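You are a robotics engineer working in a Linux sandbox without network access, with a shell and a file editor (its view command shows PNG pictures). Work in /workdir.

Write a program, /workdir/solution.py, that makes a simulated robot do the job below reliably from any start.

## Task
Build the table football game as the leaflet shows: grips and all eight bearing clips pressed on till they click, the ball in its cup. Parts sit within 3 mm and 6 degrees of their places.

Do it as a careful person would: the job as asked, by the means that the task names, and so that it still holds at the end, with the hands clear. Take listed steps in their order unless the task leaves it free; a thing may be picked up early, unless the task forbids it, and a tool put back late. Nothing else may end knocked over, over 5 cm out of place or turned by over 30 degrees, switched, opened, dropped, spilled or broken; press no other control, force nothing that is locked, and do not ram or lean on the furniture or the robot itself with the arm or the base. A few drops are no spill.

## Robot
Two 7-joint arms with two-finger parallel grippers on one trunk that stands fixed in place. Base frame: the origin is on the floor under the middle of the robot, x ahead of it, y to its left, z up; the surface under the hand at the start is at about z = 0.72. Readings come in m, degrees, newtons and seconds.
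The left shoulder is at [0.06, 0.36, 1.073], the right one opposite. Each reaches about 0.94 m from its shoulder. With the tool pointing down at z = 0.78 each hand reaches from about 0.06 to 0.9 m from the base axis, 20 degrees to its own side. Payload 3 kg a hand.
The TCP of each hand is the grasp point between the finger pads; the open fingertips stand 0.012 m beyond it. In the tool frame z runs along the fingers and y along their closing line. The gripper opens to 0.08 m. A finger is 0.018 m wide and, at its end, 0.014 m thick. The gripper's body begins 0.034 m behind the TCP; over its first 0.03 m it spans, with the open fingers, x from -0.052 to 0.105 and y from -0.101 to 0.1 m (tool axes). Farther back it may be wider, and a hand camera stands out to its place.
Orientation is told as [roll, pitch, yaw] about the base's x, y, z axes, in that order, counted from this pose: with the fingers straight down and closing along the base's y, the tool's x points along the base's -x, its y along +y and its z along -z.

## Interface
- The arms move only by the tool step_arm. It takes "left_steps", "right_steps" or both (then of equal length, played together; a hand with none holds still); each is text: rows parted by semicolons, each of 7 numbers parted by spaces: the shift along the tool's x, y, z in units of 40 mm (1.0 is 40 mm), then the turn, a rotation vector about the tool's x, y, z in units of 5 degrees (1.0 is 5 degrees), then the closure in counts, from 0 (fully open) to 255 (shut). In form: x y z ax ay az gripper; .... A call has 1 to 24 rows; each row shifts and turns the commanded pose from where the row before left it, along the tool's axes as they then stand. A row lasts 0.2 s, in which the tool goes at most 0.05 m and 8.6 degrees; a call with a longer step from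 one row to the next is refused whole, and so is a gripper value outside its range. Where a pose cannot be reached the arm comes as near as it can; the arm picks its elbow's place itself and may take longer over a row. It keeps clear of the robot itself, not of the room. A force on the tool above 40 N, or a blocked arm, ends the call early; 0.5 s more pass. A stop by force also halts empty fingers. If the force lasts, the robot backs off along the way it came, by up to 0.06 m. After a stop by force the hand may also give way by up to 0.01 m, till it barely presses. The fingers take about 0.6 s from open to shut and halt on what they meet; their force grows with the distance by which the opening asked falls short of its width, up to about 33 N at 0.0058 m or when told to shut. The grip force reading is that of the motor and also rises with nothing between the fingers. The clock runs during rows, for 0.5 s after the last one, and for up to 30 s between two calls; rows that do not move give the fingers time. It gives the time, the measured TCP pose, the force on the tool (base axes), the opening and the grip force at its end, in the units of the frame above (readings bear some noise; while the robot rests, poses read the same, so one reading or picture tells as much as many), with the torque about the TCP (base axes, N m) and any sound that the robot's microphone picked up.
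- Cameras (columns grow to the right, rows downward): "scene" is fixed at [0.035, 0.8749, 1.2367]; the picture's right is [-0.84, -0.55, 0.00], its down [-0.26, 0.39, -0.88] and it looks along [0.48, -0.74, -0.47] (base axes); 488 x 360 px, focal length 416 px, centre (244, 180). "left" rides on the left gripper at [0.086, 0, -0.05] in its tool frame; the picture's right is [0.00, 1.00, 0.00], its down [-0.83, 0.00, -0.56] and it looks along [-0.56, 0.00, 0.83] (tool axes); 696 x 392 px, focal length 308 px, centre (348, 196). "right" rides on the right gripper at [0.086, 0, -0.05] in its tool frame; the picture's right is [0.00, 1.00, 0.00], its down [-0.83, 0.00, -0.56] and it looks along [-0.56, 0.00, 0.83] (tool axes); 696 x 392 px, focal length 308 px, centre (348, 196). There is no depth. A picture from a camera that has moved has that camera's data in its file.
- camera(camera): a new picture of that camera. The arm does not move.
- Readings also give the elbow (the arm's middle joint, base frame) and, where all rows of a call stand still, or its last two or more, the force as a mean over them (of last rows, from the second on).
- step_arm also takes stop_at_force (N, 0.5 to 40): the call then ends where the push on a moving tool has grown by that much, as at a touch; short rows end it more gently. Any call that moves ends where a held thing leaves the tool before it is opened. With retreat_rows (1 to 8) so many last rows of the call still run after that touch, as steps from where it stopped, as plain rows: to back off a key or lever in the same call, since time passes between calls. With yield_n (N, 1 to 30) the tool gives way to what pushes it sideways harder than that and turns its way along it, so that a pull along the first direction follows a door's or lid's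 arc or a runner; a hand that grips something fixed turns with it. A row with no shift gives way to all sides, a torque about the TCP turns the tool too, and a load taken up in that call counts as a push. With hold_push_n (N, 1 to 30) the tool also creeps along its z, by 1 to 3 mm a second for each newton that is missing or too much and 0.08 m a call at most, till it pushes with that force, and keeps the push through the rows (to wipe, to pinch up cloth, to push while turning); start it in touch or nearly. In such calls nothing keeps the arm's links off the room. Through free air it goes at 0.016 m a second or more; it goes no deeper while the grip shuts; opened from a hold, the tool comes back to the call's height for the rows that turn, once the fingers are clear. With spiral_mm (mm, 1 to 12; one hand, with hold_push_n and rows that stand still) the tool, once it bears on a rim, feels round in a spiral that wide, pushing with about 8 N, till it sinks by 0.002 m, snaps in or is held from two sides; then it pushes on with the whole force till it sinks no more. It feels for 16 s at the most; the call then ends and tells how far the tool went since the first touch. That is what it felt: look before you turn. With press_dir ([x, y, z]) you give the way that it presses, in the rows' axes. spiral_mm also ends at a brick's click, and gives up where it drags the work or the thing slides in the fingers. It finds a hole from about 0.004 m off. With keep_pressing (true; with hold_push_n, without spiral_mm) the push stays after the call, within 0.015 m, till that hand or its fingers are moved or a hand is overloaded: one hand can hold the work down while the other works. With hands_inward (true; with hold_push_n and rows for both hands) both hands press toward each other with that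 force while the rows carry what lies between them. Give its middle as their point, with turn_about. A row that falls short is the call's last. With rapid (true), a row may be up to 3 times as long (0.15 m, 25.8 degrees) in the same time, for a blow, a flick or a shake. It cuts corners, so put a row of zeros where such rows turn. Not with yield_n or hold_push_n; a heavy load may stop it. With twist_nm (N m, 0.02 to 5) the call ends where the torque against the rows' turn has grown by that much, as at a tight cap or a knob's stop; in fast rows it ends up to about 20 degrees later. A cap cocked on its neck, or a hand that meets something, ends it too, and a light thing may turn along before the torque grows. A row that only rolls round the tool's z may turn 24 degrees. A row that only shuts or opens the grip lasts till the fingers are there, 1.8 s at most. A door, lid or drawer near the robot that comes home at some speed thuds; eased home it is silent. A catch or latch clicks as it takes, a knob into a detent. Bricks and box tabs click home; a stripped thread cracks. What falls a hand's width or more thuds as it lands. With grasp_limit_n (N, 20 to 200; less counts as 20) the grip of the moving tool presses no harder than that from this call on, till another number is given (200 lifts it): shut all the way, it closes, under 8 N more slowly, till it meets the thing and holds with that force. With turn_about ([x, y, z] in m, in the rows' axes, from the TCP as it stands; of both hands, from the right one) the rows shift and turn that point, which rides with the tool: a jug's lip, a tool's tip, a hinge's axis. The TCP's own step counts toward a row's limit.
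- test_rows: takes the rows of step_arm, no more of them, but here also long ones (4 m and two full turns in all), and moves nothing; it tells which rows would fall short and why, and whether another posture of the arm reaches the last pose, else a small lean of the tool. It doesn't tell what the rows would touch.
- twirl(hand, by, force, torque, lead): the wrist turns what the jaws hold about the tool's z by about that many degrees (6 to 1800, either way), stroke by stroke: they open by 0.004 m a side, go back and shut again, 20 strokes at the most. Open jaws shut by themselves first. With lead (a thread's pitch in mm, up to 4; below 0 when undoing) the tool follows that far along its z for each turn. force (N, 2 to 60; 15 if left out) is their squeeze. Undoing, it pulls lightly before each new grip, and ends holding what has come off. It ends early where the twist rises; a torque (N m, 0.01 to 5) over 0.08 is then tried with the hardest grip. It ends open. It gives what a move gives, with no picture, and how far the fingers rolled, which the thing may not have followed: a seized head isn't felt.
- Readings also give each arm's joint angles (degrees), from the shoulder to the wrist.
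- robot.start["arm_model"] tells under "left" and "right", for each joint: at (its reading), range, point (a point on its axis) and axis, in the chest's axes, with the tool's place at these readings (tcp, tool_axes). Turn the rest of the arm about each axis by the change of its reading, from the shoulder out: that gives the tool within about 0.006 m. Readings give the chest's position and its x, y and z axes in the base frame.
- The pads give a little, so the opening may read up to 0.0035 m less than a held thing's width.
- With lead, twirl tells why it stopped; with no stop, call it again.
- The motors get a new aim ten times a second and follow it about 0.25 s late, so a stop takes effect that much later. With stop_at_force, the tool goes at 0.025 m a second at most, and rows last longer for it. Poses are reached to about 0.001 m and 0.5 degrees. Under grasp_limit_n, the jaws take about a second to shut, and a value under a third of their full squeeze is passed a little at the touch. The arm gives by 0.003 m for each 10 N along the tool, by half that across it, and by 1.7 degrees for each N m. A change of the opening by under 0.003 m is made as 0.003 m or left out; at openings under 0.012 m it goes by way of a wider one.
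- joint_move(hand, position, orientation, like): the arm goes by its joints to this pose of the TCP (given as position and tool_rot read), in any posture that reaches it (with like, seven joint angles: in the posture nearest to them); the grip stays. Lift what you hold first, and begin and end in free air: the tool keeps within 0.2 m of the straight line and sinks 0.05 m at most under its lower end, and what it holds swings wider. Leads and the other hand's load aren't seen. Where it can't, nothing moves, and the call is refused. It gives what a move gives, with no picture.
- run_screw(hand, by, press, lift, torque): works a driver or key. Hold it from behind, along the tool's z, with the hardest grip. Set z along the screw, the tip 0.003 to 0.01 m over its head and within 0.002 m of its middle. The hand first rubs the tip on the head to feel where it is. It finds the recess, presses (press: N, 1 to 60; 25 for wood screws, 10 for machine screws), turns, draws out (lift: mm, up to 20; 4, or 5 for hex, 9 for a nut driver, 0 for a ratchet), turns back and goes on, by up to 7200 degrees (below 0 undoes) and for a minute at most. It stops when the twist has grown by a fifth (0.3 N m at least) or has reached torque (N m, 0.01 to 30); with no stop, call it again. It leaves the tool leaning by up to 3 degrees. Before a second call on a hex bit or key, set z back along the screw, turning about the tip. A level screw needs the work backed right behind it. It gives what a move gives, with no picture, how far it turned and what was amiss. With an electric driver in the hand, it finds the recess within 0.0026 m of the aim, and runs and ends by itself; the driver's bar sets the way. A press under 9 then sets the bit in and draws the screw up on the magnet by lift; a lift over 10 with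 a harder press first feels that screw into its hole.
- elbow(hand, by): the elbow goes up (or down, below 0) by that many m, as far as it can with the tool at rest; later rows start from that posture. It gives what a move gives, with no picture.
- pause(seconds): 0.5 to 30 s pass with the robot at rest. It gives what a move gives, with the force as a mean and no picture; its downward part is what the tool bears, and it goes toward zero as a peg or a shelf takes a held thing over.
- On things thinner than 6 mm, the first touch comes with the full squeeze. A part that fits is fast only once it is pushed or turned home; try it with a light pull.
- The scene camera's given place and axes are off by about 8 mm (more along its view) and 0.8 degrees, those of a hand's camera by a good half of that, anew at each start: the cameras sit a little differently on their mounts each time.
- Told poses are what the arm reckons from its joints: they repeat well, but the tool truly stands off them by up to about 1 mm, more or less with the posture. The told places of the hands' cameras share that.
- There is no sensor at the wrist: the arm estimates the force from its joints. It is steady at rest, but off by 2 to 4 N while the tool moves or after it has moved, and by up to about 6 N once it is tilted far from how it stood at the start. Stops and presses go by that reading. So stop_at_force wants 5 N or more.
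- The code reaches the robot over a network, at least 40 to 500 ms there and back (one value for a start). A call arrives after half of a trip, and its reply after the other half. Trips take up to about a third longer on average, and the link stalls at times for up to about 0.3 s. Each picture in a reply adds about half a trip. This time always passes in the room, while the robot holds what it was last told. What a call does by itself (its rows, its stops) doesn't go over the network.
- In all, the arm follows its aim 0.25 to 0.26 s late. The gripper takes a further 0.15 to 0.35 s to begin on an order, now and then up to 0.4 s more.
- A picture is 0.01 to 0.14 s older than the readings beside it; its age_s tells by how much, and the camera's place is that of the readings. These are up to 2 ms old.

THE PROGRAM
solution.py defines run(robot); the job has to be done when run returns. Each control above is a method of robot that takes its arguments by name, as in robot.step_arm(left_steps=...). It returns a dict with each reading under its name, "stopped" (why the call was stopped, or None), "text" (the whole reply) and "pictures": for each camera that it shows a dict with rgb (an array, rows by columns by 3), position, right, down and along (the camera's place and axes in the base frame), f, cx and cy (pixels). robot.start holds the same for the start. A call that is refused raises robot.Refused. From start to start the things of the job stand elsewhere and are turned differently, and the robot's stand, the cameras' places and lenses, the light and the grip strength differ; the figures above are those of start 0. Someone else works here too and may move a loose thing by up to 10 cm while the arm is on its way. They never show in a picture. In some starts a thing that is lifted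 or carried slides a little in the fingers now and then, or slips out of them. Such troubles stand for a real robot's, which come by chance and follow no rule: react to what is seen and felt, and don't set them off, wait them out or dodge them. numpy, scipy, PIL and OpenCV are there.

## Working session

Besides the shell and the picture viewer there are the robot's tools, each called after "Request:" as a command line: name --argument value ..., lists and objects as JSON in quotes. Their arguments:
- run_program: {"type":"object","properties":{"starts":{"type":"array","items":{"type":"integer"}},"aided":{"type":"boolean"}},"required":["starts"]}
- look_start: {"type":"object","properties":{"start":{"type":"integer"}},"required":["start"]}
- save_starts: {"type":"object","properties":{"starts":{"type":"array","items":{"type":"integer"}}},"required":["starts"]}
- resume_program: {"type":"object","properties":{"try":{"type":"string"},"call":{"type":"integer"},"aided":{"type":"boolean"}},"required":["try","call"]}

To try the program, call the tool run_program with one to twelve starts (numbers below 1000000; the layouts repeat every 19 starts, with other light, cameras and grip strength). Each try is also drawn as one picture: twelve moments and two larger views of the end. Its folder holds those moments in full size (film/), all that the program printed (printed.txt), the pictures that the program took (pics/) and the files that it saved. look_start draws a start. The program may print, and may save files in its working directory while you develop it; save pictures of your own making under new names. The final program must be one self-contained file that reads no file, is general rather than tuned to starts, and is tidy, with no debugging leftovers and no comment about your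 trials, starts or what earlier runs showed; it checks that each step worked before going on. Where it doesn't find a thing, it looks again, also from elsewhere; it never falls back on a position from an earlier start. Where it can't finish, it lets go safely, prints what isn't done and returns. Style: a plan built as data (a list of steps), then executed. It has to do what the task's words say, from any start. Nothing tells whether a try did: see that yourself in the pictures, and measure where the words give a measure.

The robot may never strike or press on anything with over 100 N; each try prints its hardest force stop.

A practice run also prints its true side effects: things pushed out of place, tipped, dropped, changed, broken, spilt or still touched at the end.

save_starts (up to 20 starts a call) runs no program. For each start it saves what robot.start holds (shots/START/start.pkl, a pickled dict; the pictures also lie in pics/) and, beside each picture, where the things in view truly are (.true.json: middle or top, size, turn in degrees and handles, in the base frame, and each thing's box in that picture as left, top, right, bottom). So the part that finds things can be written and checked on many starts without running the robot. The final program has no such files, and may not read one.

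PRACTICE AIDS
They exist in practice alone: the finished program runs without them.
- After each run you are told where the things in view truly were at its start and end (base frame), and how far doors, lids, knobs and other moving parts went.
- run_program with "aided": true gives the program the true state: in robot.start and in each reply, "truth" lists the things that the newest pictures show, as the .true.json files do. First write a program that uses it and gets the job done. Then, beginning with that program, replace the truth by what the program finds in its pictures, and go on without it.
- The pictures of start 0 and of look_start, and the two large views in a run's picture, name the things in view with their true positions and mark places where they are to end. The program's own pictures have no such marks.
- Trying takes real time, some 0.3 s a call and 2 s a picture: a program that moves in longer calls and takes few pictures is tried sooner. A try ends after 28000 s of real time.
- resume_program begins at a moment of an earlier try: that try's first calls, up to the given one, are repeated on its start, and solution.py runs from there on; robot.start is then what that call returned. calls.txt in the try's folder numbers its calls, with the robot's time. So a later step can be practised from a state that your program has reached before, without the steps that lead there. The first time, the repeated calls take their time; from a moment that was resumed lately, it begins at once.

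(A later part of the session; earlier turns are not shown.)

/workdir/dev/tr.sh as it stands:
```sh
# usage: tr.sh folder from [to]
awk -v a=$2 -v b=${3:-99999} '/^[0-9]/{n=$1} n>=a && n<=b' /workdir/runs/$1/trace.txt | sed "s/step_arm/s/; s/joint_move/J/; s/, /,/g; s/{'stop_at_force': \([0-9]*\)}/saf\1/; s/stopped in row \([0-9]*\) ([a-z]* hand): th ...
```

```bash
cd /workdir; cat dev/parts/i_builder.py dev/parts/j_plan.py dev/parts/z_debug.py; cat dev/drive.py
```

```text
# ---------------------------------------------------------------- building

CLICK_LIMIT = 35

# Offsets (mm) from a seat, across the way in, that are tried in turn.
OFFSETS = {"goal": [(1.3, 0), (1.3, 1), (1.3, -1), (2.6, 0), (2.6, 1.8), (2.6, -1.8), (4, 0)],
           "rod": [(x, 0) for x in (0, 0.7, -0.7, 1.4, -1.4, 2.2, -2.2)],
           "clip": sorted(product((0, 1.5, -1.5, 2.9, -2.9), (0, 0.9, -0.9, 1.8, -1.8)),
                          key=lambda offset: np.hypot(offset[0], 1.5 * offset[1]))[:17],
           "grip": [(0, 0), *ring(1.1, 6), *ring(2.1, 10)]}


class Socket:
    """A seat as the holding hand sees it. Its z points back along the way in; lengths are in mm."""

    def __init__(self, hand, seat):
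        self.hand, self.seat = hand, seat
        self.axes = turn("x", -90) if hand.held.kind == "grip" else np.eye(4)
        self.inward = -(seat @ self.axes)[:3, 2]

    def tool(self, x, y, height):
        return self.seat @ shift(*at(self.axes, np.multiply((x, y, height), MM))) @ inv(self.hand.held.T)

    @property
    def height(self):
        return (self.tool(0, 0, 0)[:3, 3] - self.hand.T[:3, 3]) @ self.inward / MM

    def enter(self, offsets, start, end, enough, after_miss=lambda: None):
        """Feels its way in from start toward end till the part is lower than enough; gives the offset that did it."""
        hand = self.hand
        for offset in offsets:
            hand.feel(self.tool(*offset, start))
            hand.feel(self.tool(*offset, end), 0.002)
            if hand.slipped:
                raise Trouble(f"the {hand.held.kind} has slipped out")
            log('enter', offset, f'h{self.height:.1f}', (inv(self.seat @ self.axes) @ hand.T @ hand.held.T)[:2, 3] * 1000)  # DBG
            if self.height < enough:
                return offset
            start = min(start, self.height + 8)
            hand.move(self.tool(*offset, start))
            after_miss()
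        raise Trouble(f"the {hand.held.kind} does not go in")


class Builder(Handler):
    """The steps of the plan. Each one checks its result and raises Trouble if it is wanting."""

    def look_round(self, step):
        self.survey()

    def make_room(self, step=None):
        """Stands up the small parts that have toppled, and moves those that would be hard to get at once goals and rods are in."""
        settled = set()
        for _ in range(40):
            thing = next((thing for thing in self.things if thing.kind in ("clip", "grip", "ball")
                          and thing.score > 0.55 and thing not in settled), None)
            if not thing:
                return
            ways = self.any_ways(building_grasps(thing.kind))
            fixed = [other for other in self.things if other.kind in ("rack", "leaflet", "ring")]
            relief = Relief(scene_of(fixed) + self.game() + self.to_come(), np.vstack([self.ground, thing.middle]))
            if self.best_way(thing, ways, relief) or not self.relay(thing, ways):
                settled.add(thing)

    def bring(self, step):
        """Fetches a step's part and holds it over its seat, measured afresh."""
        way = self.fetch(step)
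        hand, T = way.hand, self.frame.T
        for _ in range(4):
            goal = self.hover(hand, T @ way.seat @ lead_in(step.kind) @ inv(hand.held.T))
            self.travel(hand, goal)
            view = hand.view()
            self.check_load(hand, view)
            before, T = self.frame.T, self.measure_frame(hand, view)
            if T is None:
                T = self.frame.T
            elif gap(before, T)[0] < 0.004:
                if gap(hand.aim, goal)[0] > 0.001:
                    self.travel(hand, goal)
                    self.check_load(hand, hand.view())
                return hand, Socket(hand, T @ way.seat)
        raise Trouble("the frame could not be measured")

    def record(self, step):
        self.built[step] = Thing(step.kind, step.team, seats(step)[0])

    def finish(self, step, hand, seat):
        """Lets go of a part and makes sure that it sits."""
        thing = self.let_go(hand)
        view = hand.view()
        if thing.kind in MEN:
            result = self.fit_rod(thing.shape, seat, view, sag=3)
        else:
            result = fit([view], thing.shape, seat, spread(1.5, 0.5, 0.5, 1.5), (6, 4, 3, 2), self.scene(), creases=thing.kind == "goal")
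        log('seated', thing.kind, f'{result.score:.2f}', result.count, twist(inv(seat) @ result.T) * 1000)  # DBG
        show(view, [(thing.shape, result.T)], 'seated')  # DBG
        if result.score < (0.35 if thing.kind == "goal" else 0.55) or result.T[2, 3] > seat[2, 3] + 0.004:
            self.fallen.add(thing.name)
            raise Trouble(f"the {thing.kind} is not seen in its seat")
        self.record(step)

    def lower_goal(self, step):
        """Comes down clear of the pocket's rim, then moves back against it, off the pitch's edge."""
        hand, socket = self.bring(step)
        _, aside = socket.enter(OFFSETS["goal"], 57, -2.5, 6.5)
        edge = socket.height
        if edge > 1.2:
            hand.move(socket.tool(1.3, aside, edge + 1.5))
            socket.enter([(x, aside) for x in (-0.4, -1.2, -2.2, -3.4)], edge + 1.5, edge - 7, max(1.2, edge - 1.8))
        self.finish(step, hand, socket.seat)

    def lay_rod(self, step):
        hand, socket = self.bring(step)
        socket.enter(OFFSETS["rod"], 25, -4, 3.5)
        self.finish(step, hand, socket.seat)

    def press_on(self, step, hand, inward):
        """Pushes harder and harder, giving way to the sides, till it clicks or the force is at its limit."""
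        rest, start = hand.force, hand.T
        while not hand.clicked and gap(start, hand.T)[0] < 0.022:
            force = hand.force - rest
            push = -force @ inward
            if push > CLICK_LIMIT or hand.play([pose(inward * 1.5 * MM + (force + push * inward) * 0.06 * MM) @ hand.aim])["stopped"]:
                break
        log('pressed', hand.clicked, f'{-(hand.force - rest) @ inward:.0f}N', f'{gap(start, hand.T)[0] * 1000:.1f}mm')  # DBG
        hand.play([hand.T] * 2)
        if hand.clicked:
            self.record(step)

    def press_clip(self, step):
        hand, socket = self.bring(step)
        socket.enter(OFFSETS["clip"], 17, -2, 6.5)
        self.press_on(step, hand, socket.inward)
        if not hand.clicked:
            raise Trouble("the clip did not click")
        self.let_go(hand)

    def setback(self, step):
        """How far a rod has to be slid toward its cap for its grip to have room before the tip."""
        around = Relief(scene_of(thing for thing in self.things if thing.kind not in LOOSE))
        for distance in (0, 0.008, 0.016):
            start = self.frame.T @ seats(step)[0] @ lead_in("grip") @ shift(y=-distance)
            if around.clearance(start[None], model("grip", step.team).points, 4)[0] > 0:
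                break
        return distance

    def press_grip(self, step):
        """The other hand's shut fingers stand behind the rod's cap and take the push."""
        self.set_rod(step, -self.setback(step), 3 * MM, 90 * DEG)
        hand, socket = self.bring(step)
        brace = self.other(hand)
        behind = [socket.seat @ inv(GRIP_ON_ROD) @ tool((0, (CAP_END - 9) * MM, PAD), yaw) for yaw in (90, -90)]
        stand = behind[self.effort(brace, np.array(behind), np.array([0, 0.5])).argmin()]
        clear = pose(socket.inward * 0.007) @ stand

        def take_stand():
            brace.aim = brace.T
            brace.approach(stand)

        brace.set_opening(0, now=False)
        self.travel(brace, self.hover(brace, clear), alone=False)
        brace.approach(clear)
        take_stand()
        hand.approach(socket.tool(0, 0, BORE + 6))
        socket.enter(OFFSETS["grip"], BORE + 6, -6, 12, take_stand)
        self.press_on(step, hand, socket.inward)
        hand.move(socket.tool(0, 0, 0), settle=True)
        brace.aim = brace.T
        brace.move(clear, self.hover(brace, clear))
        if not hand.clicked:
            hand.feel(socket.tool(0, 0, BORE + 30), force=12)
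            raise Trouble("the grip did not click")
        self.laid_rod(step).T = rod_seat(*step.rod)
        home = self.frame.T @ self.built[step].T
        hand.feel(socket.tool(0, 0, (socket.seat - home)[:3, 3] @ socket.inward / MM))
        self.let_go(hand)

    def fit_rod(self, shape, seat, view, sag=0.3):
        """A rod in its bearings, where it may have slid and rolled, and may lie higher by sag (mm)."""
        others = [item for item in self.scene() if item[0] is not shape]
        freedom = np.array([0.5 * MM, 6 * MM, sag * MM, sag * MM / 0.09, 8 * DEG, 1e-6])
        starts = [seat @ shift(y=y * MM) @ turn("y", lean) for y, lean in product((0, -9, 9, -18, 18), (0, -15, 15, -42, 42))]
        return max((fit([view], shape, T, freedom, (10, 6, 4, 2), others, T) for T in starts), key=lambda result: result.score)

    def set_rod(self, step, wanted, play, most_lean):
        """Slides a rod till it is within play of the wanted shift from its middle, and its men lean no more than they may.

        Pinching a man stands him upright; the rod is then left leaning on its slot's side, so that it keeps so.
        """
        grasps = [grasp_at((0, y, 4), yaw, 0, 10.8, 22, roll=0) for y, yaw in product(MEN[step.rod[0]], (90, -90))]
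        rod, seat = self.laid_rod(step), rod_seat(*step.rod)
        relief = Relief([item for item in self.scene() if item[0] is not rod.shape], self.ground)
        ways = self.any_ways(grasps)
        way = ways[self.pick_costs([self.frame.T @ rod.T], ways, relief).argmin()]
        hand = way.hand
        for aside in (1, -1, 1.6, -1.6, 2.2, -2.2, 0):
            hand.set_opening(0.08, now=False)
            self.travel(hand, raised(self.frame.T @ rod.T @ way.grasp.T, 0.1))
            view = hand.view()
            T = self.measure_frame(hand, view)
            if T is None:
                continue
            result = self.fit_rod(rod.shape, T @ seat, view)
            _, slide, _, _, lean, _ = twist(inv(T @ seat) @ result.T)
            log('rod', f'{result.score:.2f}', result.count, f'{slide * 1000:.1f}mm {lean / DEG:.1f}deg', 'next', aside)  # DBG
            show(view, [(rod.shape, result.T)], 'rod')  # DBG
            if result.score < 0.45:
                raise Trouble("the rod is not seen in its bearings")
            rod.T = seat @ shift(y=slide)
            if abs(slide - wanted) < play and abs(lean) < most_lean:
                return
            start, end = T @ rod.T, T @ seat @ shift(y=wanted)
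            hand.set_opening(way.grasp.opening, now=False)
            hand.move(self.hover(hand, start @ way.grasp.T))
            hand.approach(start @ way.grasp.T)
            hand.set_opening(0)
            hand.feel(end @ way.grasp.T, 0.003, 10)
            hand.move(end @ shift(aside * MM) @ turn("y", 1.5 * np.sign(aside)) @ way.grasp.T, settle=True)
            hand.set_opening(way.grasp.opening)
            hand.move(self.hover(hand, hand.aim))
        raise Trouble("the rod does not stay as it is set")

    def straighten(self, step):
        self.set_rod(step, 0, 1.5 * MM, 4 * DEG)

    def place_ball(self, step):
        hand, socket = self.bring(step)
        socket.enter([(0, 0)], 10, -4, 6)
        self.finish(step, hand, socket.seat)

    def clear_hands(self, step):
        for hand in self.hands:
            if not hand.parked:
                self.park(hand)

    def free_hands(self):
        """Lifts both hands clear and sets down what they hold."""
        for hand in self.hands:
            if hand.held and hand.clicked:
                self.let_go(hand)
            if hand.held:
                self.fallen.add(hand.held.name)
            if hand.slipped:
                hand.held = None
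            if not hand.held and not hand.parked:
                hand.set_opening(min(0.08, hand.opening + 0.008))
            if at(hand.aim, self.bulk(hand))[:, 2].min() < SAFE_LEVEL:
                hand.feel(self.hover(hand, hand.aim), force=15)
        for hand in self.hands:
            load = hand.held
            if load:
                place = self.choose_spot(hand, load, load.grasp, [])
                self.set_down(hand, load.home if place is None else place)

    def recover(self):
        """After a trouble: frees the hands, looks at the place again and picks up what has fallen."""
        hand = self.last_trip[0]
        where, dropped = hand.T[:3, 3], hand.slipped and hand.held
        if not dropped:
            self.bad_trips.append(self.last_trip)
        self.free_hands()
        self.look_again(where)
        if dropped:
            self.search(lambda: self.missing(dropped.name, 0.5) <= 0, where)
        if self.fallen:
            self.make_room()


# ---------------------------------------------------------------- the plan

RODS = sorted(SLOTS, key=lambda rod: rod[1] != "red")
PLAN = [
    Step("look_round"),
    Step("make_room"),
    *(Step("lower_goal", "goal", team) for team in ("red", "blue")),
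    Step("make_room"),
    *(Step("lay_rod", *rod) for rod in RODS),
    *(Step("press_clip", "clip", rod=rod, wall=wall) for wall in (1, -1) for rod in SLOTS),
    *(Step("press_grip", "grip", rod[1], rod) for rod in RODS),
    *(Step("straighten", rod=rod) for rod in SLOTS),
    Step("place_ball", "ball"),
    Step("clear_hands"),
]
OPTIONAL = {"make_room", "straighten"}
TRIES = 6


def carry_out(builder, step):
    """Tries a step till it has worked; tells whether it has."""
    builder.bad_trips.clear()
    for _ in range(TRIES):
        try:
            if builder.upset and builder.ground is not None:
                builder.recover()
            builder.upset = False
            if step not in builder.built:
                getattr(builder, step.action)(step)
            return True
        except (Trouble, ValueError, cv2.error) as trouble:  # the latter two: a picture that makes no sense
            if not isinstance(trouble, Trouble): print(__import__('traceback').format_exc()[-900:])  # DBG
            builder.upset = True
            print(f"{step}: {trouble}")
            log('TROUBLE', step, trouble)  # DBG
    return False


def run(robot):
    builder, undone = Builder(robot), []
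    for step in PLAN:
        stuck = any(earlier.action not in OPTIONAL for earlier in undone)
        if (stuck and step.action != "clear_hands") or not carry_out(builder, step):
            undone.append(step)
    print("Not done: " + "; ".join(map(str, undone)) if undone else "The game is built.")
def log(*a): pass  # DBG
def show(*a): pass  # DBG
def truth(hand, T):  # DBG
    seen = [t for t in (hand.readings.get('truth') or []) if isinstance(t, dict)]  # DBG
    middle = at(T, (hand.held.shape.points.min(0) + hand.held.shape.points.max(0)) / 2)  # DBG
    t = min(seen, key=lambda t: np.linalg.norm(middle - t['centre']), default=None)  # DBG
    if t is None or np.linalg.norm(middle - t['centre']) > 0.03: return ''  # DBG
    return f"true{np.round((t['centre'] - middle) * 1000, 1).tolist()} tilt{t['tilt']}"  # DBG
def tilt_truth(hand, thing):  # DBG
    seen = [t for t in (hand.readings.get('truth') or []) if isinstance(t, dict)]  # DBG
    middle = at(thing.T, (thing.shape.points.min(0) + thing.shape.points.max(0)) / 2)  # DBG
    t = min(seen, key=lambda t: np.linalg.norm(middle - t['centre']), default=None)  # DBG
    if t is None: return ''  # DBG
    return f"| {t['name']} true{np.round((t['centre'] - middle) * 1000, 1).tolist()} tilt{t['tilt']} h{(t['foot_top_z'][1] - t['foot_top_z'][0]) * 1000:.0f}"  # DBG
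"""dev only: runs the plan with a trace, saving the state before each step; drops=p lets parts fall on purpose"""
import sys,os,time,traceback,shutil,importlib.util
os.environ['OMP_NUM_THREADS']=os.environ['OPENBLAS_NUM_THREADS']='1'
sys.path.insert(0,'/workdir/dev')
import cv2; cv2.setNumThreads(1)
import numpy as np
import sol,harness
def dropper(shop,rec,p,kinds,seed):
    rng=np.random.default_rng(seed); bring=shop.fetch; done=set()
    def fetch(step):
        way=bring(step); hand=way.hand
        if step in done or step.kind not in kinds or rng.random()>p: return way
        done.add(step)
        a,b=hand.T[:3,3],(shop.frame.T@way.seat)[:3,3]
        for _ in range(30):
            q=a+(b-a)*rng.uniform(0,.9); l=sol.at(sol.inv(shop.frame.T),q)
            if step.kind in('goal',*sol.MEN) or abs(l[0])>.2 or abs(l[1])>.14: break
        else: q=a
        T=sol.tool((q[0],q[1],max(sol.TABLE+.16,hand.T[2,3])),sol.heading(hand.T@sol.DOWN),rng.uniform(-15,35))@sol.turn('x',rng.uniform(-12,12))
        if step.kind in sol.MEN: T=sol.raised(T,.03)
        try: shop.travel(hand,T)
        except sol.Trouble:
            if hand.slipped: raise
        d=(b-a)*[1,1,0]; d*=.02/np.linalg.norm(d); T=hand.aim
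        hand.closure=0; hand.play([sol.pose(d*k)@T for k in(1,2,3)]); hand.set_opening(0)
        raise sol.Trouble('TEST DROP '+step.kind)
    shop.fetch=fetch
def drive(robot,resume=None,only=None,until=None,maxfails=1,tries=None,drops=0,kinds=('goal','keeper','striker','clip','grip','ball'),seed=0):
    fails=0; sol.TRIES=tries or sol.TRIES
    shutil.copy('/workdir/dev/sol.py','sol_used.py')
    if resume: shop,rec,first=harness.restore(robot,sol,*resume,sol.Builder)
    else:
        rec=harness.start(robot,sol); shop=sol.Builder(rec); first=0
    if drops: dropper(shop,rec,drops,kinds,seed+int(abs(shop.readings['left_position'][0])*1e4))
    t0=time.time()
    try:
        for k,step in enumerate(sol.PLAN):
            if k<first or (only and k not in only): continue
            if until is not None and k>=until: break
            if k: harness.save(shop,rec,k)
            rec.note('   ## STEP',k,step,f'cpu{time.process_time():.0f} real{time.time()-t0:.0f}')
            if not sol.carry_out(shop,step):
                print('GAVE UP at',k,step); fails+=1
                if fails>=maxfails: break
        else: print('built' if not fails else 'ended')
    except Exception:
        print(''.join(traceback.format_exc().splitlines(True)[-7:])); rec.note(traceback.format_exc())
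    harness.save(shop,rec,k)
    print(f'calls {rec.n} t {shop.readings["t"]:.0f} cpu {time.process_time():.0f} real {time.time()-t0:.0f}')
```

```bash
cd /workdir; sh dev/tr.sh 027_start127 140 165 260; echo; sh dev/tr.sh 025_start107 208 226 260
```

```text
140 camera right
   # load clip [0.0,0.0,0.0,0.0,0.0] 0 w18.5 [-0.0,0.0,0.0] 
141 s  t295.1 r p[567.4,-146.8,830.0] r[0.0,0.0,-94.2] F[-0.6,1.8,0.1] w18.5 
   # set down clip [0.46,-0.16,0.72] -135.0
142 s  t296.3 r p[567.4,-146.6,869.5] r[0.0,0.0,-94.2] F[-0.8,0.9,-0.2] w18.5 
143 J  t300.8 r p[460.4,-160.2,869.3] r[0.1,0.0,44.7] F[0.2,1.9,0.0] w18.5 
144 s  t302.3 r p[459.7,-160.5,831.2] r[0.1,0.0,44.7] F[-0.3,0.4,0.6] w18.5 
145 s saf8 t306.4 r p[459.9,-159.7,747.8] r[0.1,0.0,44.8] F[-0.5,0.9,1.0] w18.5 
146 s saf6 t308.6 r p[460.1,-159.7,735.9] r[0.1,0.0,44.8] F[-1.3,1.7,2.3] w18.5 TOUCH6
147 s  t310.2 r p[460.1,-159.7,735.9] r[0.1,0.0,44.8] F[-1.2,1.8,1.8] w33.4 
148 s  t312.1 r p[460.0,-160.4,826.8] r[0.1,0.0,44.7] F[-0.7,1.3,-0.4] w33.4 
149 camera right
   # inspect clip 0.91 0 [0.34,0.71,-0.0,0.0,-0.0,-13.19]
   # drag ('clip','') [0.4268,-0.2532,0.729] [0.02,0.0346,0.0] 11
150 s  t316.3 r p[460.1,-160.4,869.7] r[0.1,0.0,45.2] F[-0.3,1.0,-0.3] w0.0 
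151 J  t321.1 r p[419.8,-254.2,870.2] r[0.0,-7.9,-170.0] F[0.4,3.3,0.4] w0.0 
152 s  t322.7 r p[419.6,-254.5,827.8] r[0.0,-7.9,-170.0] F[-1.3,1.9,0.6] w0.0 
153 s saf8 t326.3 r p[419.9,-254.4,756.6] r[0.0,-7.9,-170.1] F[-0.8,0.7,2.0] w0.0 
154 s saf6 t328.4 r p[420.3,-254.4,750.9] r[0.0,-7.9,-170.0] F[-0.5,1.4,1.8] w0.0 TOUCH6
155 s  t330.6 r p[420.6,-254.2,750.9] r[0.0,-7.8,-170.0] F[-0.2,0.8,1.6] w0.0 stopped in row 1 (right hand): the force on the tool passed its limit at 87 N (the readings are from after the stop); the commanded pose is now the measured one stops so far=1,the ha
   # TROUBLE make room the right hand fell short by 2 mm (stopped in row 1 (right hand): the force on the tool passed its limit at 87 N (the readings are from after the stop); the commanded pose is now the measured one)
156 s  t332.8 r p[420.8,-254.3,751.9] r[0.0,-7.8,-170.0] F[-0.7,1.3,0.8] w8.0  stops so far=1,the hardest at 87 N
157 s saf15 t336.7 r p[421.0,-253.7,828.8] r[0.0,-7.8,-170.1] F[0.0,1.7,-1.1] w8.0  stops so far=1,the hardest at 87 N
158 s  t338.4 r p[421.4,-253.9,871.2] r[0.2,-8.0,-170.0] F[0.2,0.6,-0.5] w80.0  stops so far=1,the hardest at 87 N
159 J  t342.3 r p[420.5,-267.3,934.5] r[0.1,19.0,89.8] F[0.3,0.7,0.1] w80.0  stops so far=1,the hardest at 87 N
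160 s  t343.8 r p[420.5,-267.3,934.4] r[0.1,19.0,89.9] F[0.3,0.6,0.1] w80.0  stops so far=1,the hardest at 87 N
161 camera right
162 J  t346.9 r p[407.2,-254.2,933.6] r[-0.1,19.0,0.1] F[-0.9,0.7,0.6] w80.0  stops so far=1,the hardest at 87 N
163 s  t348.3 r p[407.2,-254.1,933.5] r[-0.1,19.0,0.0] F[-0.8,0.9,0.5] w80.0  stops so far=1,the hardest at 87 N
164 camera right
   # noted 
   # take right  clip [0.4318,-0.2483,0.72] grasp [-0.0,-1.03,17.85] 1.3 0.0
165 J  t354.4 r p[432.6,-247.6,870.4] r[0.1,20.1,15.5] F[-1.1,0.4,0.6] w80.0  stops so far=1,the hardest at 87 N

208 J  t401.9 r p[465.2,-269.8,870.2] r[0.0,1.4,-0.1] F[0.7,-0.4,0.9] w80.1 
209 s  t403.4 r p[464.5,-270.1,799.1] r[0.0,1.4,-0.1] F[1.5,-0.8,0.8] w80.1 
210 camera right
211 s  t405.2 r p[465.4,-270.7,870.2] r[0.1,1.0,-0.2] F[1.6,-0.1,-0.7] w80.1 
212 J  t407.9 r p[454.1,-248.8,870.4] r[-0.2,1.2,-75.0] F[1.7,-1.0,1.2] w80.1 
213 s  t409.2 r p[453.9,-248.9,840.5] r[-0.2,1.2,-74.9] F[1.0,-0.7,2.3] w80.1 
214 camera right
   # fallen options [0.82,0.82,0.82,0.28,0.28] 5
   # alike [(0,0.82,396),(1,0.61,163),(5,0.59,-14),(2,0.58,127)]
   # examined ('clip','') [0.46,-0.27,0.729] 0 4 -> [0.4598,-0.2695,0.729] 0 0.8211 232.5128 | rod grip true[-62.8,16.5,1.0] tilt90 h20
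   # drag ('clip','') [0.4055,-0.1672,0.729] [-0.0346,-0.02,0.0] 12
215 s  t416.5 r p[454.2,-248.9,870.1] r[0.0,1.2,-74.9] F[1.0,0.4,0.2] w0.0 
216 J  t420.0 r p[405.8,-167.6,870.1] r[0.2,0.1,50.0] F[1.4,-1.3,0.9] w0.0 
217 s  t421.5 r p[404.8,-167.4,826.7] r[0.2,0.1,49.9] F[1.6,-1.1,0.9] w0.0 
218 s saf8 t425.1 r p[405.3,-167.7,755.8] r[0.2,0.1,49.9] F[1.3,-0.2,2.3] w0.0 
219 s saf6 t426.5 r p[405.7,-168.2,750.4] r[0.1,0.1,49.8] F[0.6,-1.0,0.6] w0.0 stopped in row 4 (right hand): the force on the tool passed its limit at 40 N (the readings are from after the stop); the commanded pose is now the measured one stops so far=1,the h
220 s  t427.4 r p[406.1,-168.8,749.7] r[0.1,0.0,49.8] F[1.0,-0.3,2.9] w0.0  stops so far=1,the hardest at 40 N
221 s saf15 t430.2 r p[370.9,-188.2,749.8] r[0.2,0.2,49.8] F[4.0,-0.2,2.8] w0.0  stops so far=1,the hardest at 40 N
222 s  t431.4 r p[370.4,-188.6,826.0] r[0.2,0.3,49.7] F[1.5,-0.1,0.1] w0.0  stops so far=1,the hardest at 40 N
223 s  t433.2 r p[370.4,-188.7,869.7] r[0.4,0.4,49.8] F[2.0,-1.0,0.4] w80.1  stops so far=1,the hardest at 40 N
224 J  t437.0 r p[378.9,-190.7,870.0] r[0.0,-11.0,160.1] F[0.6,-0.4,0.9] w80.1  stops so far=1,the hardest at 40 N
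225 s  t438.5 r p[379.8,-191.3,798.7] r[0.0,-11.0,160.0] F[0.4,-0.9,1.5] w80.1  stops so far=1,the hardest at 40 N
226 camera right
```

```bash
cd /workdir; cat dev/parts/a_geometry.py; sed -n 1,209p dev/parts/b_models.py | grep -n "def \|^[A-Z_]* =" ; ls runs/027_start125 | head -50; ls runs/027_start125/film
```

```text
"""Builds the table football game in the leaflet's order: goals, rods, bearing clips, grips, ball.

Every part is a small solid model that is fitted to the hand cameras' pictures. The same models
make a height map against which grasps and paths are checked. Lengths in the models are in mm,
all others in m; poses are 4 x 4 matrices in the base frame unless said otherwise.
"""
from dataclasses import dataclass
from functools import cache, cached_property
from itertools import product

import cv2
import numpy as np
from scipy.optimize import least_squares
from scipy.spatial.transform import Rotation

MM, DEG = 1e-3, np.pi / 180
TABLE = 0.72
SIDES = {"left": 1, "right": -1}


class Trouble(Exception):
    """An action did not work; the step may be tried again."""


class Refusal(Trouble):
    """The robot has refused a call; nothing has moved."""


# ---------------------------------------------------------------- poses

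def pose(position=(0, 0, 0), rotation=np.eye(3)):
    T = np.eye(4)
    T[:3, :3], T[:3, 3] = rotation, position
    return T


def shift(x=0.0, y=0.0, z=0.0):
    return pose((x, y, z))


def raised(T, by):
    return shift(z=by) @ T


def turn(axes, *degrees):
    angles = degrees if len(degrees) > 1 else degrees[0]
    return pose(rotation=Rotation.from_euler(axes, angles, degrees=True).as_matrix())


def inv(T):
    return pose(-T[:3, :3].T @ T[:3, 3], T[:3, :3].T)


def at(T, points):
    return np.asarray(points, float) @ T[:3, :3].T + T[:3, 3]


def nudge(six):
    """The pose of a shift and a rotation vector."""
    return pose(six[:3], Rotation.from_rotvec(six[3:]).as_matrix())


def twist(T):
    return np.r_[T[:3, 3], Rotation.from_matrix(T[:3, :3]).as_rotvec()]


def gap(A, B):
    """Distance (m) and angle (degrees) between two poses."""
    six = twist(inv(A) @ B)
    return np.linalg.norm(six[:3]), np.linalg.norm(six[3:]) / DEG


def heading(T):
    return np.arctan2(T[1, 0] - T[0, 1], T[0, 0] + T[1, 1]) / DEG


def levelled(T):
    """A pose as if it stood flat on the table."""
    return shift(*T[:2, 3], TABLE) @ turn("z", heading(T))


def about(point, R):
    """The turn R about a point."""
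    return pose(point) @ R @ pose(-np.asarray(point))


def ring(radius, count):
    return [(radius * np.cos(angle), radius * np.sin(angle)) for angle in np.arange(count) * 2 * np.pi / count]


DOWN = turn("y", 180)
RESTS = [np.eye(4), turn("x", 90), turn("x", -90), turn("y", 90), turn("y", -90), turn("x", 180)]


def tool(position, yaw=0.0, pitch=0.0):
    return pose(position) @ turn("z", yaw) @ turn("y", pitch) @ DOWN


4:PAINTS = {"table": (125, 130, 128), "wood": (185, 150, 100), "green": (35, 105, 45), "red": (170, 35, 42),
6:PAINT = {name: number for number, name in enumerate(PAINTS)}
7:RGB = np.array(list(PAINTS.values()), float)
13:    def __init__(self, first, second, paint):
33:    def __init__(self, solids, floor=(), lines=(), middle=None):
46:    def resting(self, R, place, level=TABLE):
52:def rectangle(x0, x1, y0, y1, z):
56:def box(x0, x1, y0, y1, z0, z1, paint):
60:def drum(axis, start, end, radius, paint, centre=(0, 0), sides=16, end_radius=None):
68:SLOTS = {("keeper", "red"): -100, ("striker", "blue"): -34, ("striker", "red"): 34, ("keeper", "blue"): 100}
69:MEN = {"keeper": (0,), "striker": (-33, 33)}
73:def frame_model():
97:RACK_SLOTS = np.array([shift(x * MM, 0, 55.1 * MM) for x in (-30, 30)])
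100:def rack_model():
107:def rod_model(men, team):
118:def goal_model(team):
126:def clip_model():
133:def grip_model(team):
138:def ball_model():
144:def leaflet_model():
151:def model(kind, team=""):
162:def fingers_model(opening):
179:    def name(self):
183:    def shape(self):
187:    def middle(self):
191:    def rest(self):
196:    def upright(self):
200:    def flat(self):
206:def scene_of(things):
calls.txt
film
film.png
pics
printed.txt
rec.pkl
sol_used.py
solution.py
state_120.pkl
state_1533.pkl
state_225.pkl
state_247.pkl
trace.txt
v046_again.jpg
v054_again.jpg
v062_again.jpg
v068_again.jpg
v074_again.jpg
v082_again.jpg
v090_again.jpg
v098_again.jpg
v1004_again.jpg
v1012_again.jpg
v1020_again.jpg
v1028_again.jpg
v1036_again.jpg
v1044_again.jpg
v1052_again.jpg
v1060_again.jpg
v1067_again.jpg
v106_again.jpg
v1073_again.jpg
v1081_again.jpg
v1089_again.jpg
v1095_again.jpg
v1101_again.jpg
v1109_again.jpg
v1117_again.jpg
v1125_again.jpg
v112_again.jpg
v1133_again.jpg
v1141_again.jpg
v1149_again.jpg
v1157_again.jpg
v1165_again.jpg
v1173_again.jpg
v1181_again.jpg
v1187_again.jpg
v1195_again.jpg
v1203_again.jpg
00_0s.png
01_50s.png
02_159s.png
03_261s.png
04_500s.png
05_773s.png
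06_1069s.png
07_1320s.png
08_1818s.png
09_2236s.png
10_2896s.png
11_3175s.png
```

```bash
cd /workdir; sh dev/tr.sh 027_start125 247 266 230; ls runs/027_start125/pics | sed -n 1,400p | tr '\n' ' ' | cut -c1-1500; tail -30 runs/027_start125/printed.txt | cut -c1-250
```

```text
247 camera right
   # seated goal 0.90 224 [-0.32,-0.13,1.19,5.49,-35.88,-1.59]
   @ state 247
   ## STEP 3 lower blue goal cpu72 real564
   # take left blue goal [0.5205,0.2777,0.72] grasp [-8.5,0.0,42.0] 0.0 0.0
248 s  t482.2 r p[758.5,-45.8,870.0] r[0.1,0.0,178.0] F[-0.1,0.3,-1.2] w69.5 
249 J  t486.1 r p[399.7,-540.5,1039.8] r[0.1,-0.2,0.0] F[-0.8,0.6,-0.3] w69.5 
250 s  t487.5 r p[400.2,-540.3,1039.9] r[0.0,-0.1,0.1] F[-0.8,0.3,-0.3] w69.5 
251 J  t492.2 l p[528.4,275.5,869.9] r[-0.2,0.1,164.3] F[-1.4,0.1,1.9] w29.4 
252 s  t494.3 l p[528.6,275.4,827.1] r[-0.2,-0.1,164.4] F[1.0,0.1,2.7] w79.6 
253 camera left
   # inspect goal 0.94 12150 [0.23,-0.17,0.0,-0.0,0.0,4.4]
254 s  t496.3 l p[528.6,275.4,827.1] r[-0.2,-0.1,164.4] F[1.0,0.1,2.7] w69.5 
255 s saf8 t499.7 l p[528.6,276.1,762.5] r[-0.2,0.0,164.4] F[-1.0,0.6,0.9] w69.5 
256 s  t501.5 l p[528.3,276.1,762.4] r[-0.1,-0.1,164.4] F[-1.0,0.7,0.9] w58.0 
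257 camera left
   # load goal [0.88,0.88,0.88,0.88,0.18] 129 w58.0 [-0.8534,0.239,-0.0006] true[-0.4,0.7,0.2] tilt0
258 s  t503.7 l p[528.4,275.3,858.0] r[-0.1,-0.1,164.4] F[-1.0,-0.4,0.7] w58.0 
259 s  t504.5 l p[528.3,275.2,861.4] r[-0.1,-0.1,164.4] F[-0.1,0.7,1.9] w0.0 stopped in row 1 (left hand): the held thing left the tool; the commanded pose is now the measured one heard=thud stopped in row 1 (left hand)=the held t
   # TROUBLE lower blue goal the left hand fell short by 9 mm (stopped in row 1 (left hand): the held thing left the tool; the commanded pose is now the measured one)
260 s  t505.9 l p[528.3,275.3,861.4] r[-0.1,-0.1,164.5] F[0.0,0.7,1.8] w8.0  heard=thud,thud,thud
261 s  t507.4 l p[527.8,275.2,869.7] r[-0.1,-0.1,164.4] F[0.6,-0.3,-0.3] w80.0 
262 J  t511.3 l p[528.7,288.8,934.4] r[0.0,19.2,-90.0] F[-0.2,-1.4,2.3] w80.0 
263 s  t512.7 l p[528.6,288.8,934.2] r[-0.1,19.2,-90.0] F[-0.3,-1.4,2.3] w80.0 
264 camera left
265 J  t515.6 l p[515.2,274.9,934.3] r[-0.1,19.0,-0.1] F[0.9,0.9,1.5] w80.0 
266 s  t517.0 l p[515.3,274.9,934.3] r[-0.1,19.0,0.0] F[1.2,1.4,1.6] w80.0 
000_left.json 000_left.png 000_right.json 000_right.png 000_scene.json 000_scene.png 006_left.json 006_left.png 010_left.json 010_left.png 013_left.json 013_left.png 017_left.json 017_left.png 021_left.json 021_left.png 025_left.json 025_left.png 031_right.json 031_right.png 035_right.json 035_right.png 038_right.json 038_right.png 042_right.json 042_right.png 046_right.json 046_right.png 050_right.json 050_right.png 054_right.json 054_right.png 058_right.json 058_right.png 065_left.json 065_left.png 068_left.json 068_left.png 075_right.json 075_right.png 078_right.json 078_right.png 082_right.json 082_right.png 085_right.json 085_right.png 089_right.json 089_right.png 092_right.json 092_right.png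 098_left.json 098_left.png 1000_left.json 1000_left.png 1003_left.json 1003_left.png 1008_right.json 1008_right.png 1011_right.json 1011_right.png 1014_right.json 1014_right.png 1017_right.json 1017_right.png 1022_left.json 1022_left.png 1025_left.json 1025_left.png 102_left.json 102_left.png 1030_right.json 1030_right.png 1033_right.json 1033_right.png 1036_right.json 1036_right.png 1039_right.json 1039_right.png 1042_right.json 1042_right.png 1045_right.json 1045_right.png 1051_left.json 1051_left.png 1054_left.json 1054_left.png 1059_right.json 1059_right.png 1062_right.json 1062_right.png 1067_left.json 1067_left.png 1070_left.json 1070_left.png 1075_right.json 1075_right.png 1078_right.json 1078_right.png 1083_left.json 1083_left.png 1086_left.json 1086_left.png 108_right.json 
make room: the fingers did not shut on the clip as they should
lower blue goal: the left hand fell short by 9 mm (stopped in row 1 (left hand): the held thing left the tool; the commanded pose is now the measured one)
lower blue goal: no goal is to be seen
lower blue goal: no goal is to be seen
lower blue goal: no goal is to be seen
lower blue goal: no goal is to be seen
lower blue goal: no goal is to be seen
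GAVE UP at 3 lower blue goal
calls 1533 t 3174 cpu 645 real 2904
```

View /workdir/runs/027_start125/film.png

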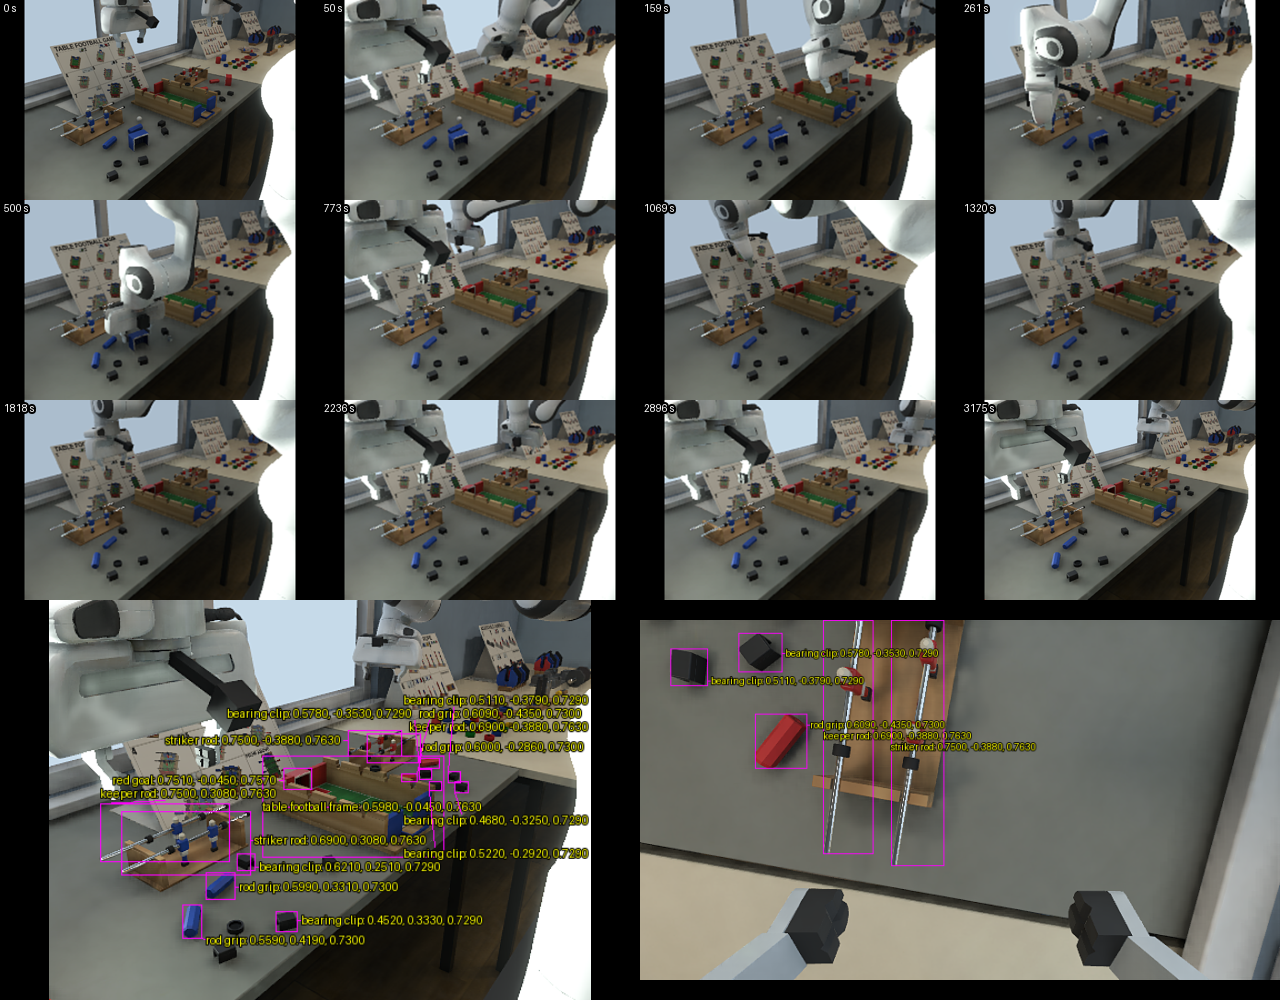

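```bash
cd /workdir; cat dev/t_slips.py; export OMP_NUM_THREADS=1 OPENBLAS_NUM_THREADS=1; timeout 500 python dev/t_slips.py '02[1-7]*' 2>&1 | cut -c1-260
```

```text
from off import *
import os,re
for path in sorted(glob.glob(sys.argv[1])):
    f=os.path.basename(path)
    if not os.path.exists(path+'/trace.txt') or not states(f): continue
    Tf=pickle.load(open(f'{path}/state_{states(f)[-1]}.pkl','rb'))['shop']['frame'].T
    step=''; pick=None; t0=0; prev={}; out=[]; takes=0
    for l in open(path+'/trace.txt'):
        m=re.search(r'## STEP (\d+)',l)
        if m: step=m.group(1)
        m=re.search(r'# take (\w+) (\w*) (\w+) \[([^\]]*)\]',l)
        if m: kind=m.group(3); pick=np.array(eval(m.group(4))); takes+=1
        m=re.search(r'^(\d+) (\w+).*? t([\d.]+) (\w) p\[([^\]]*)\]',l)
        if m:
            p=np.array(eval(m.group(5)))/1000
            if 'held thing left' in l:
                a,b=at(inv(Tf),prev[m.group(4)]),at(inv(Tf),p)
                out.append(f's{step} {kind}#{takes} {m.group(2)[0]} d{np.linalg.norm((p-pick)[:2])*1000:.0f} from{np.round(a[:2]*1000).astype(int).tolist()} to{np.round(b*1000).astype(int).tolist()}')
            prev[m.group(4)]=p
    if out: print(f,' | '.join(out))
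```

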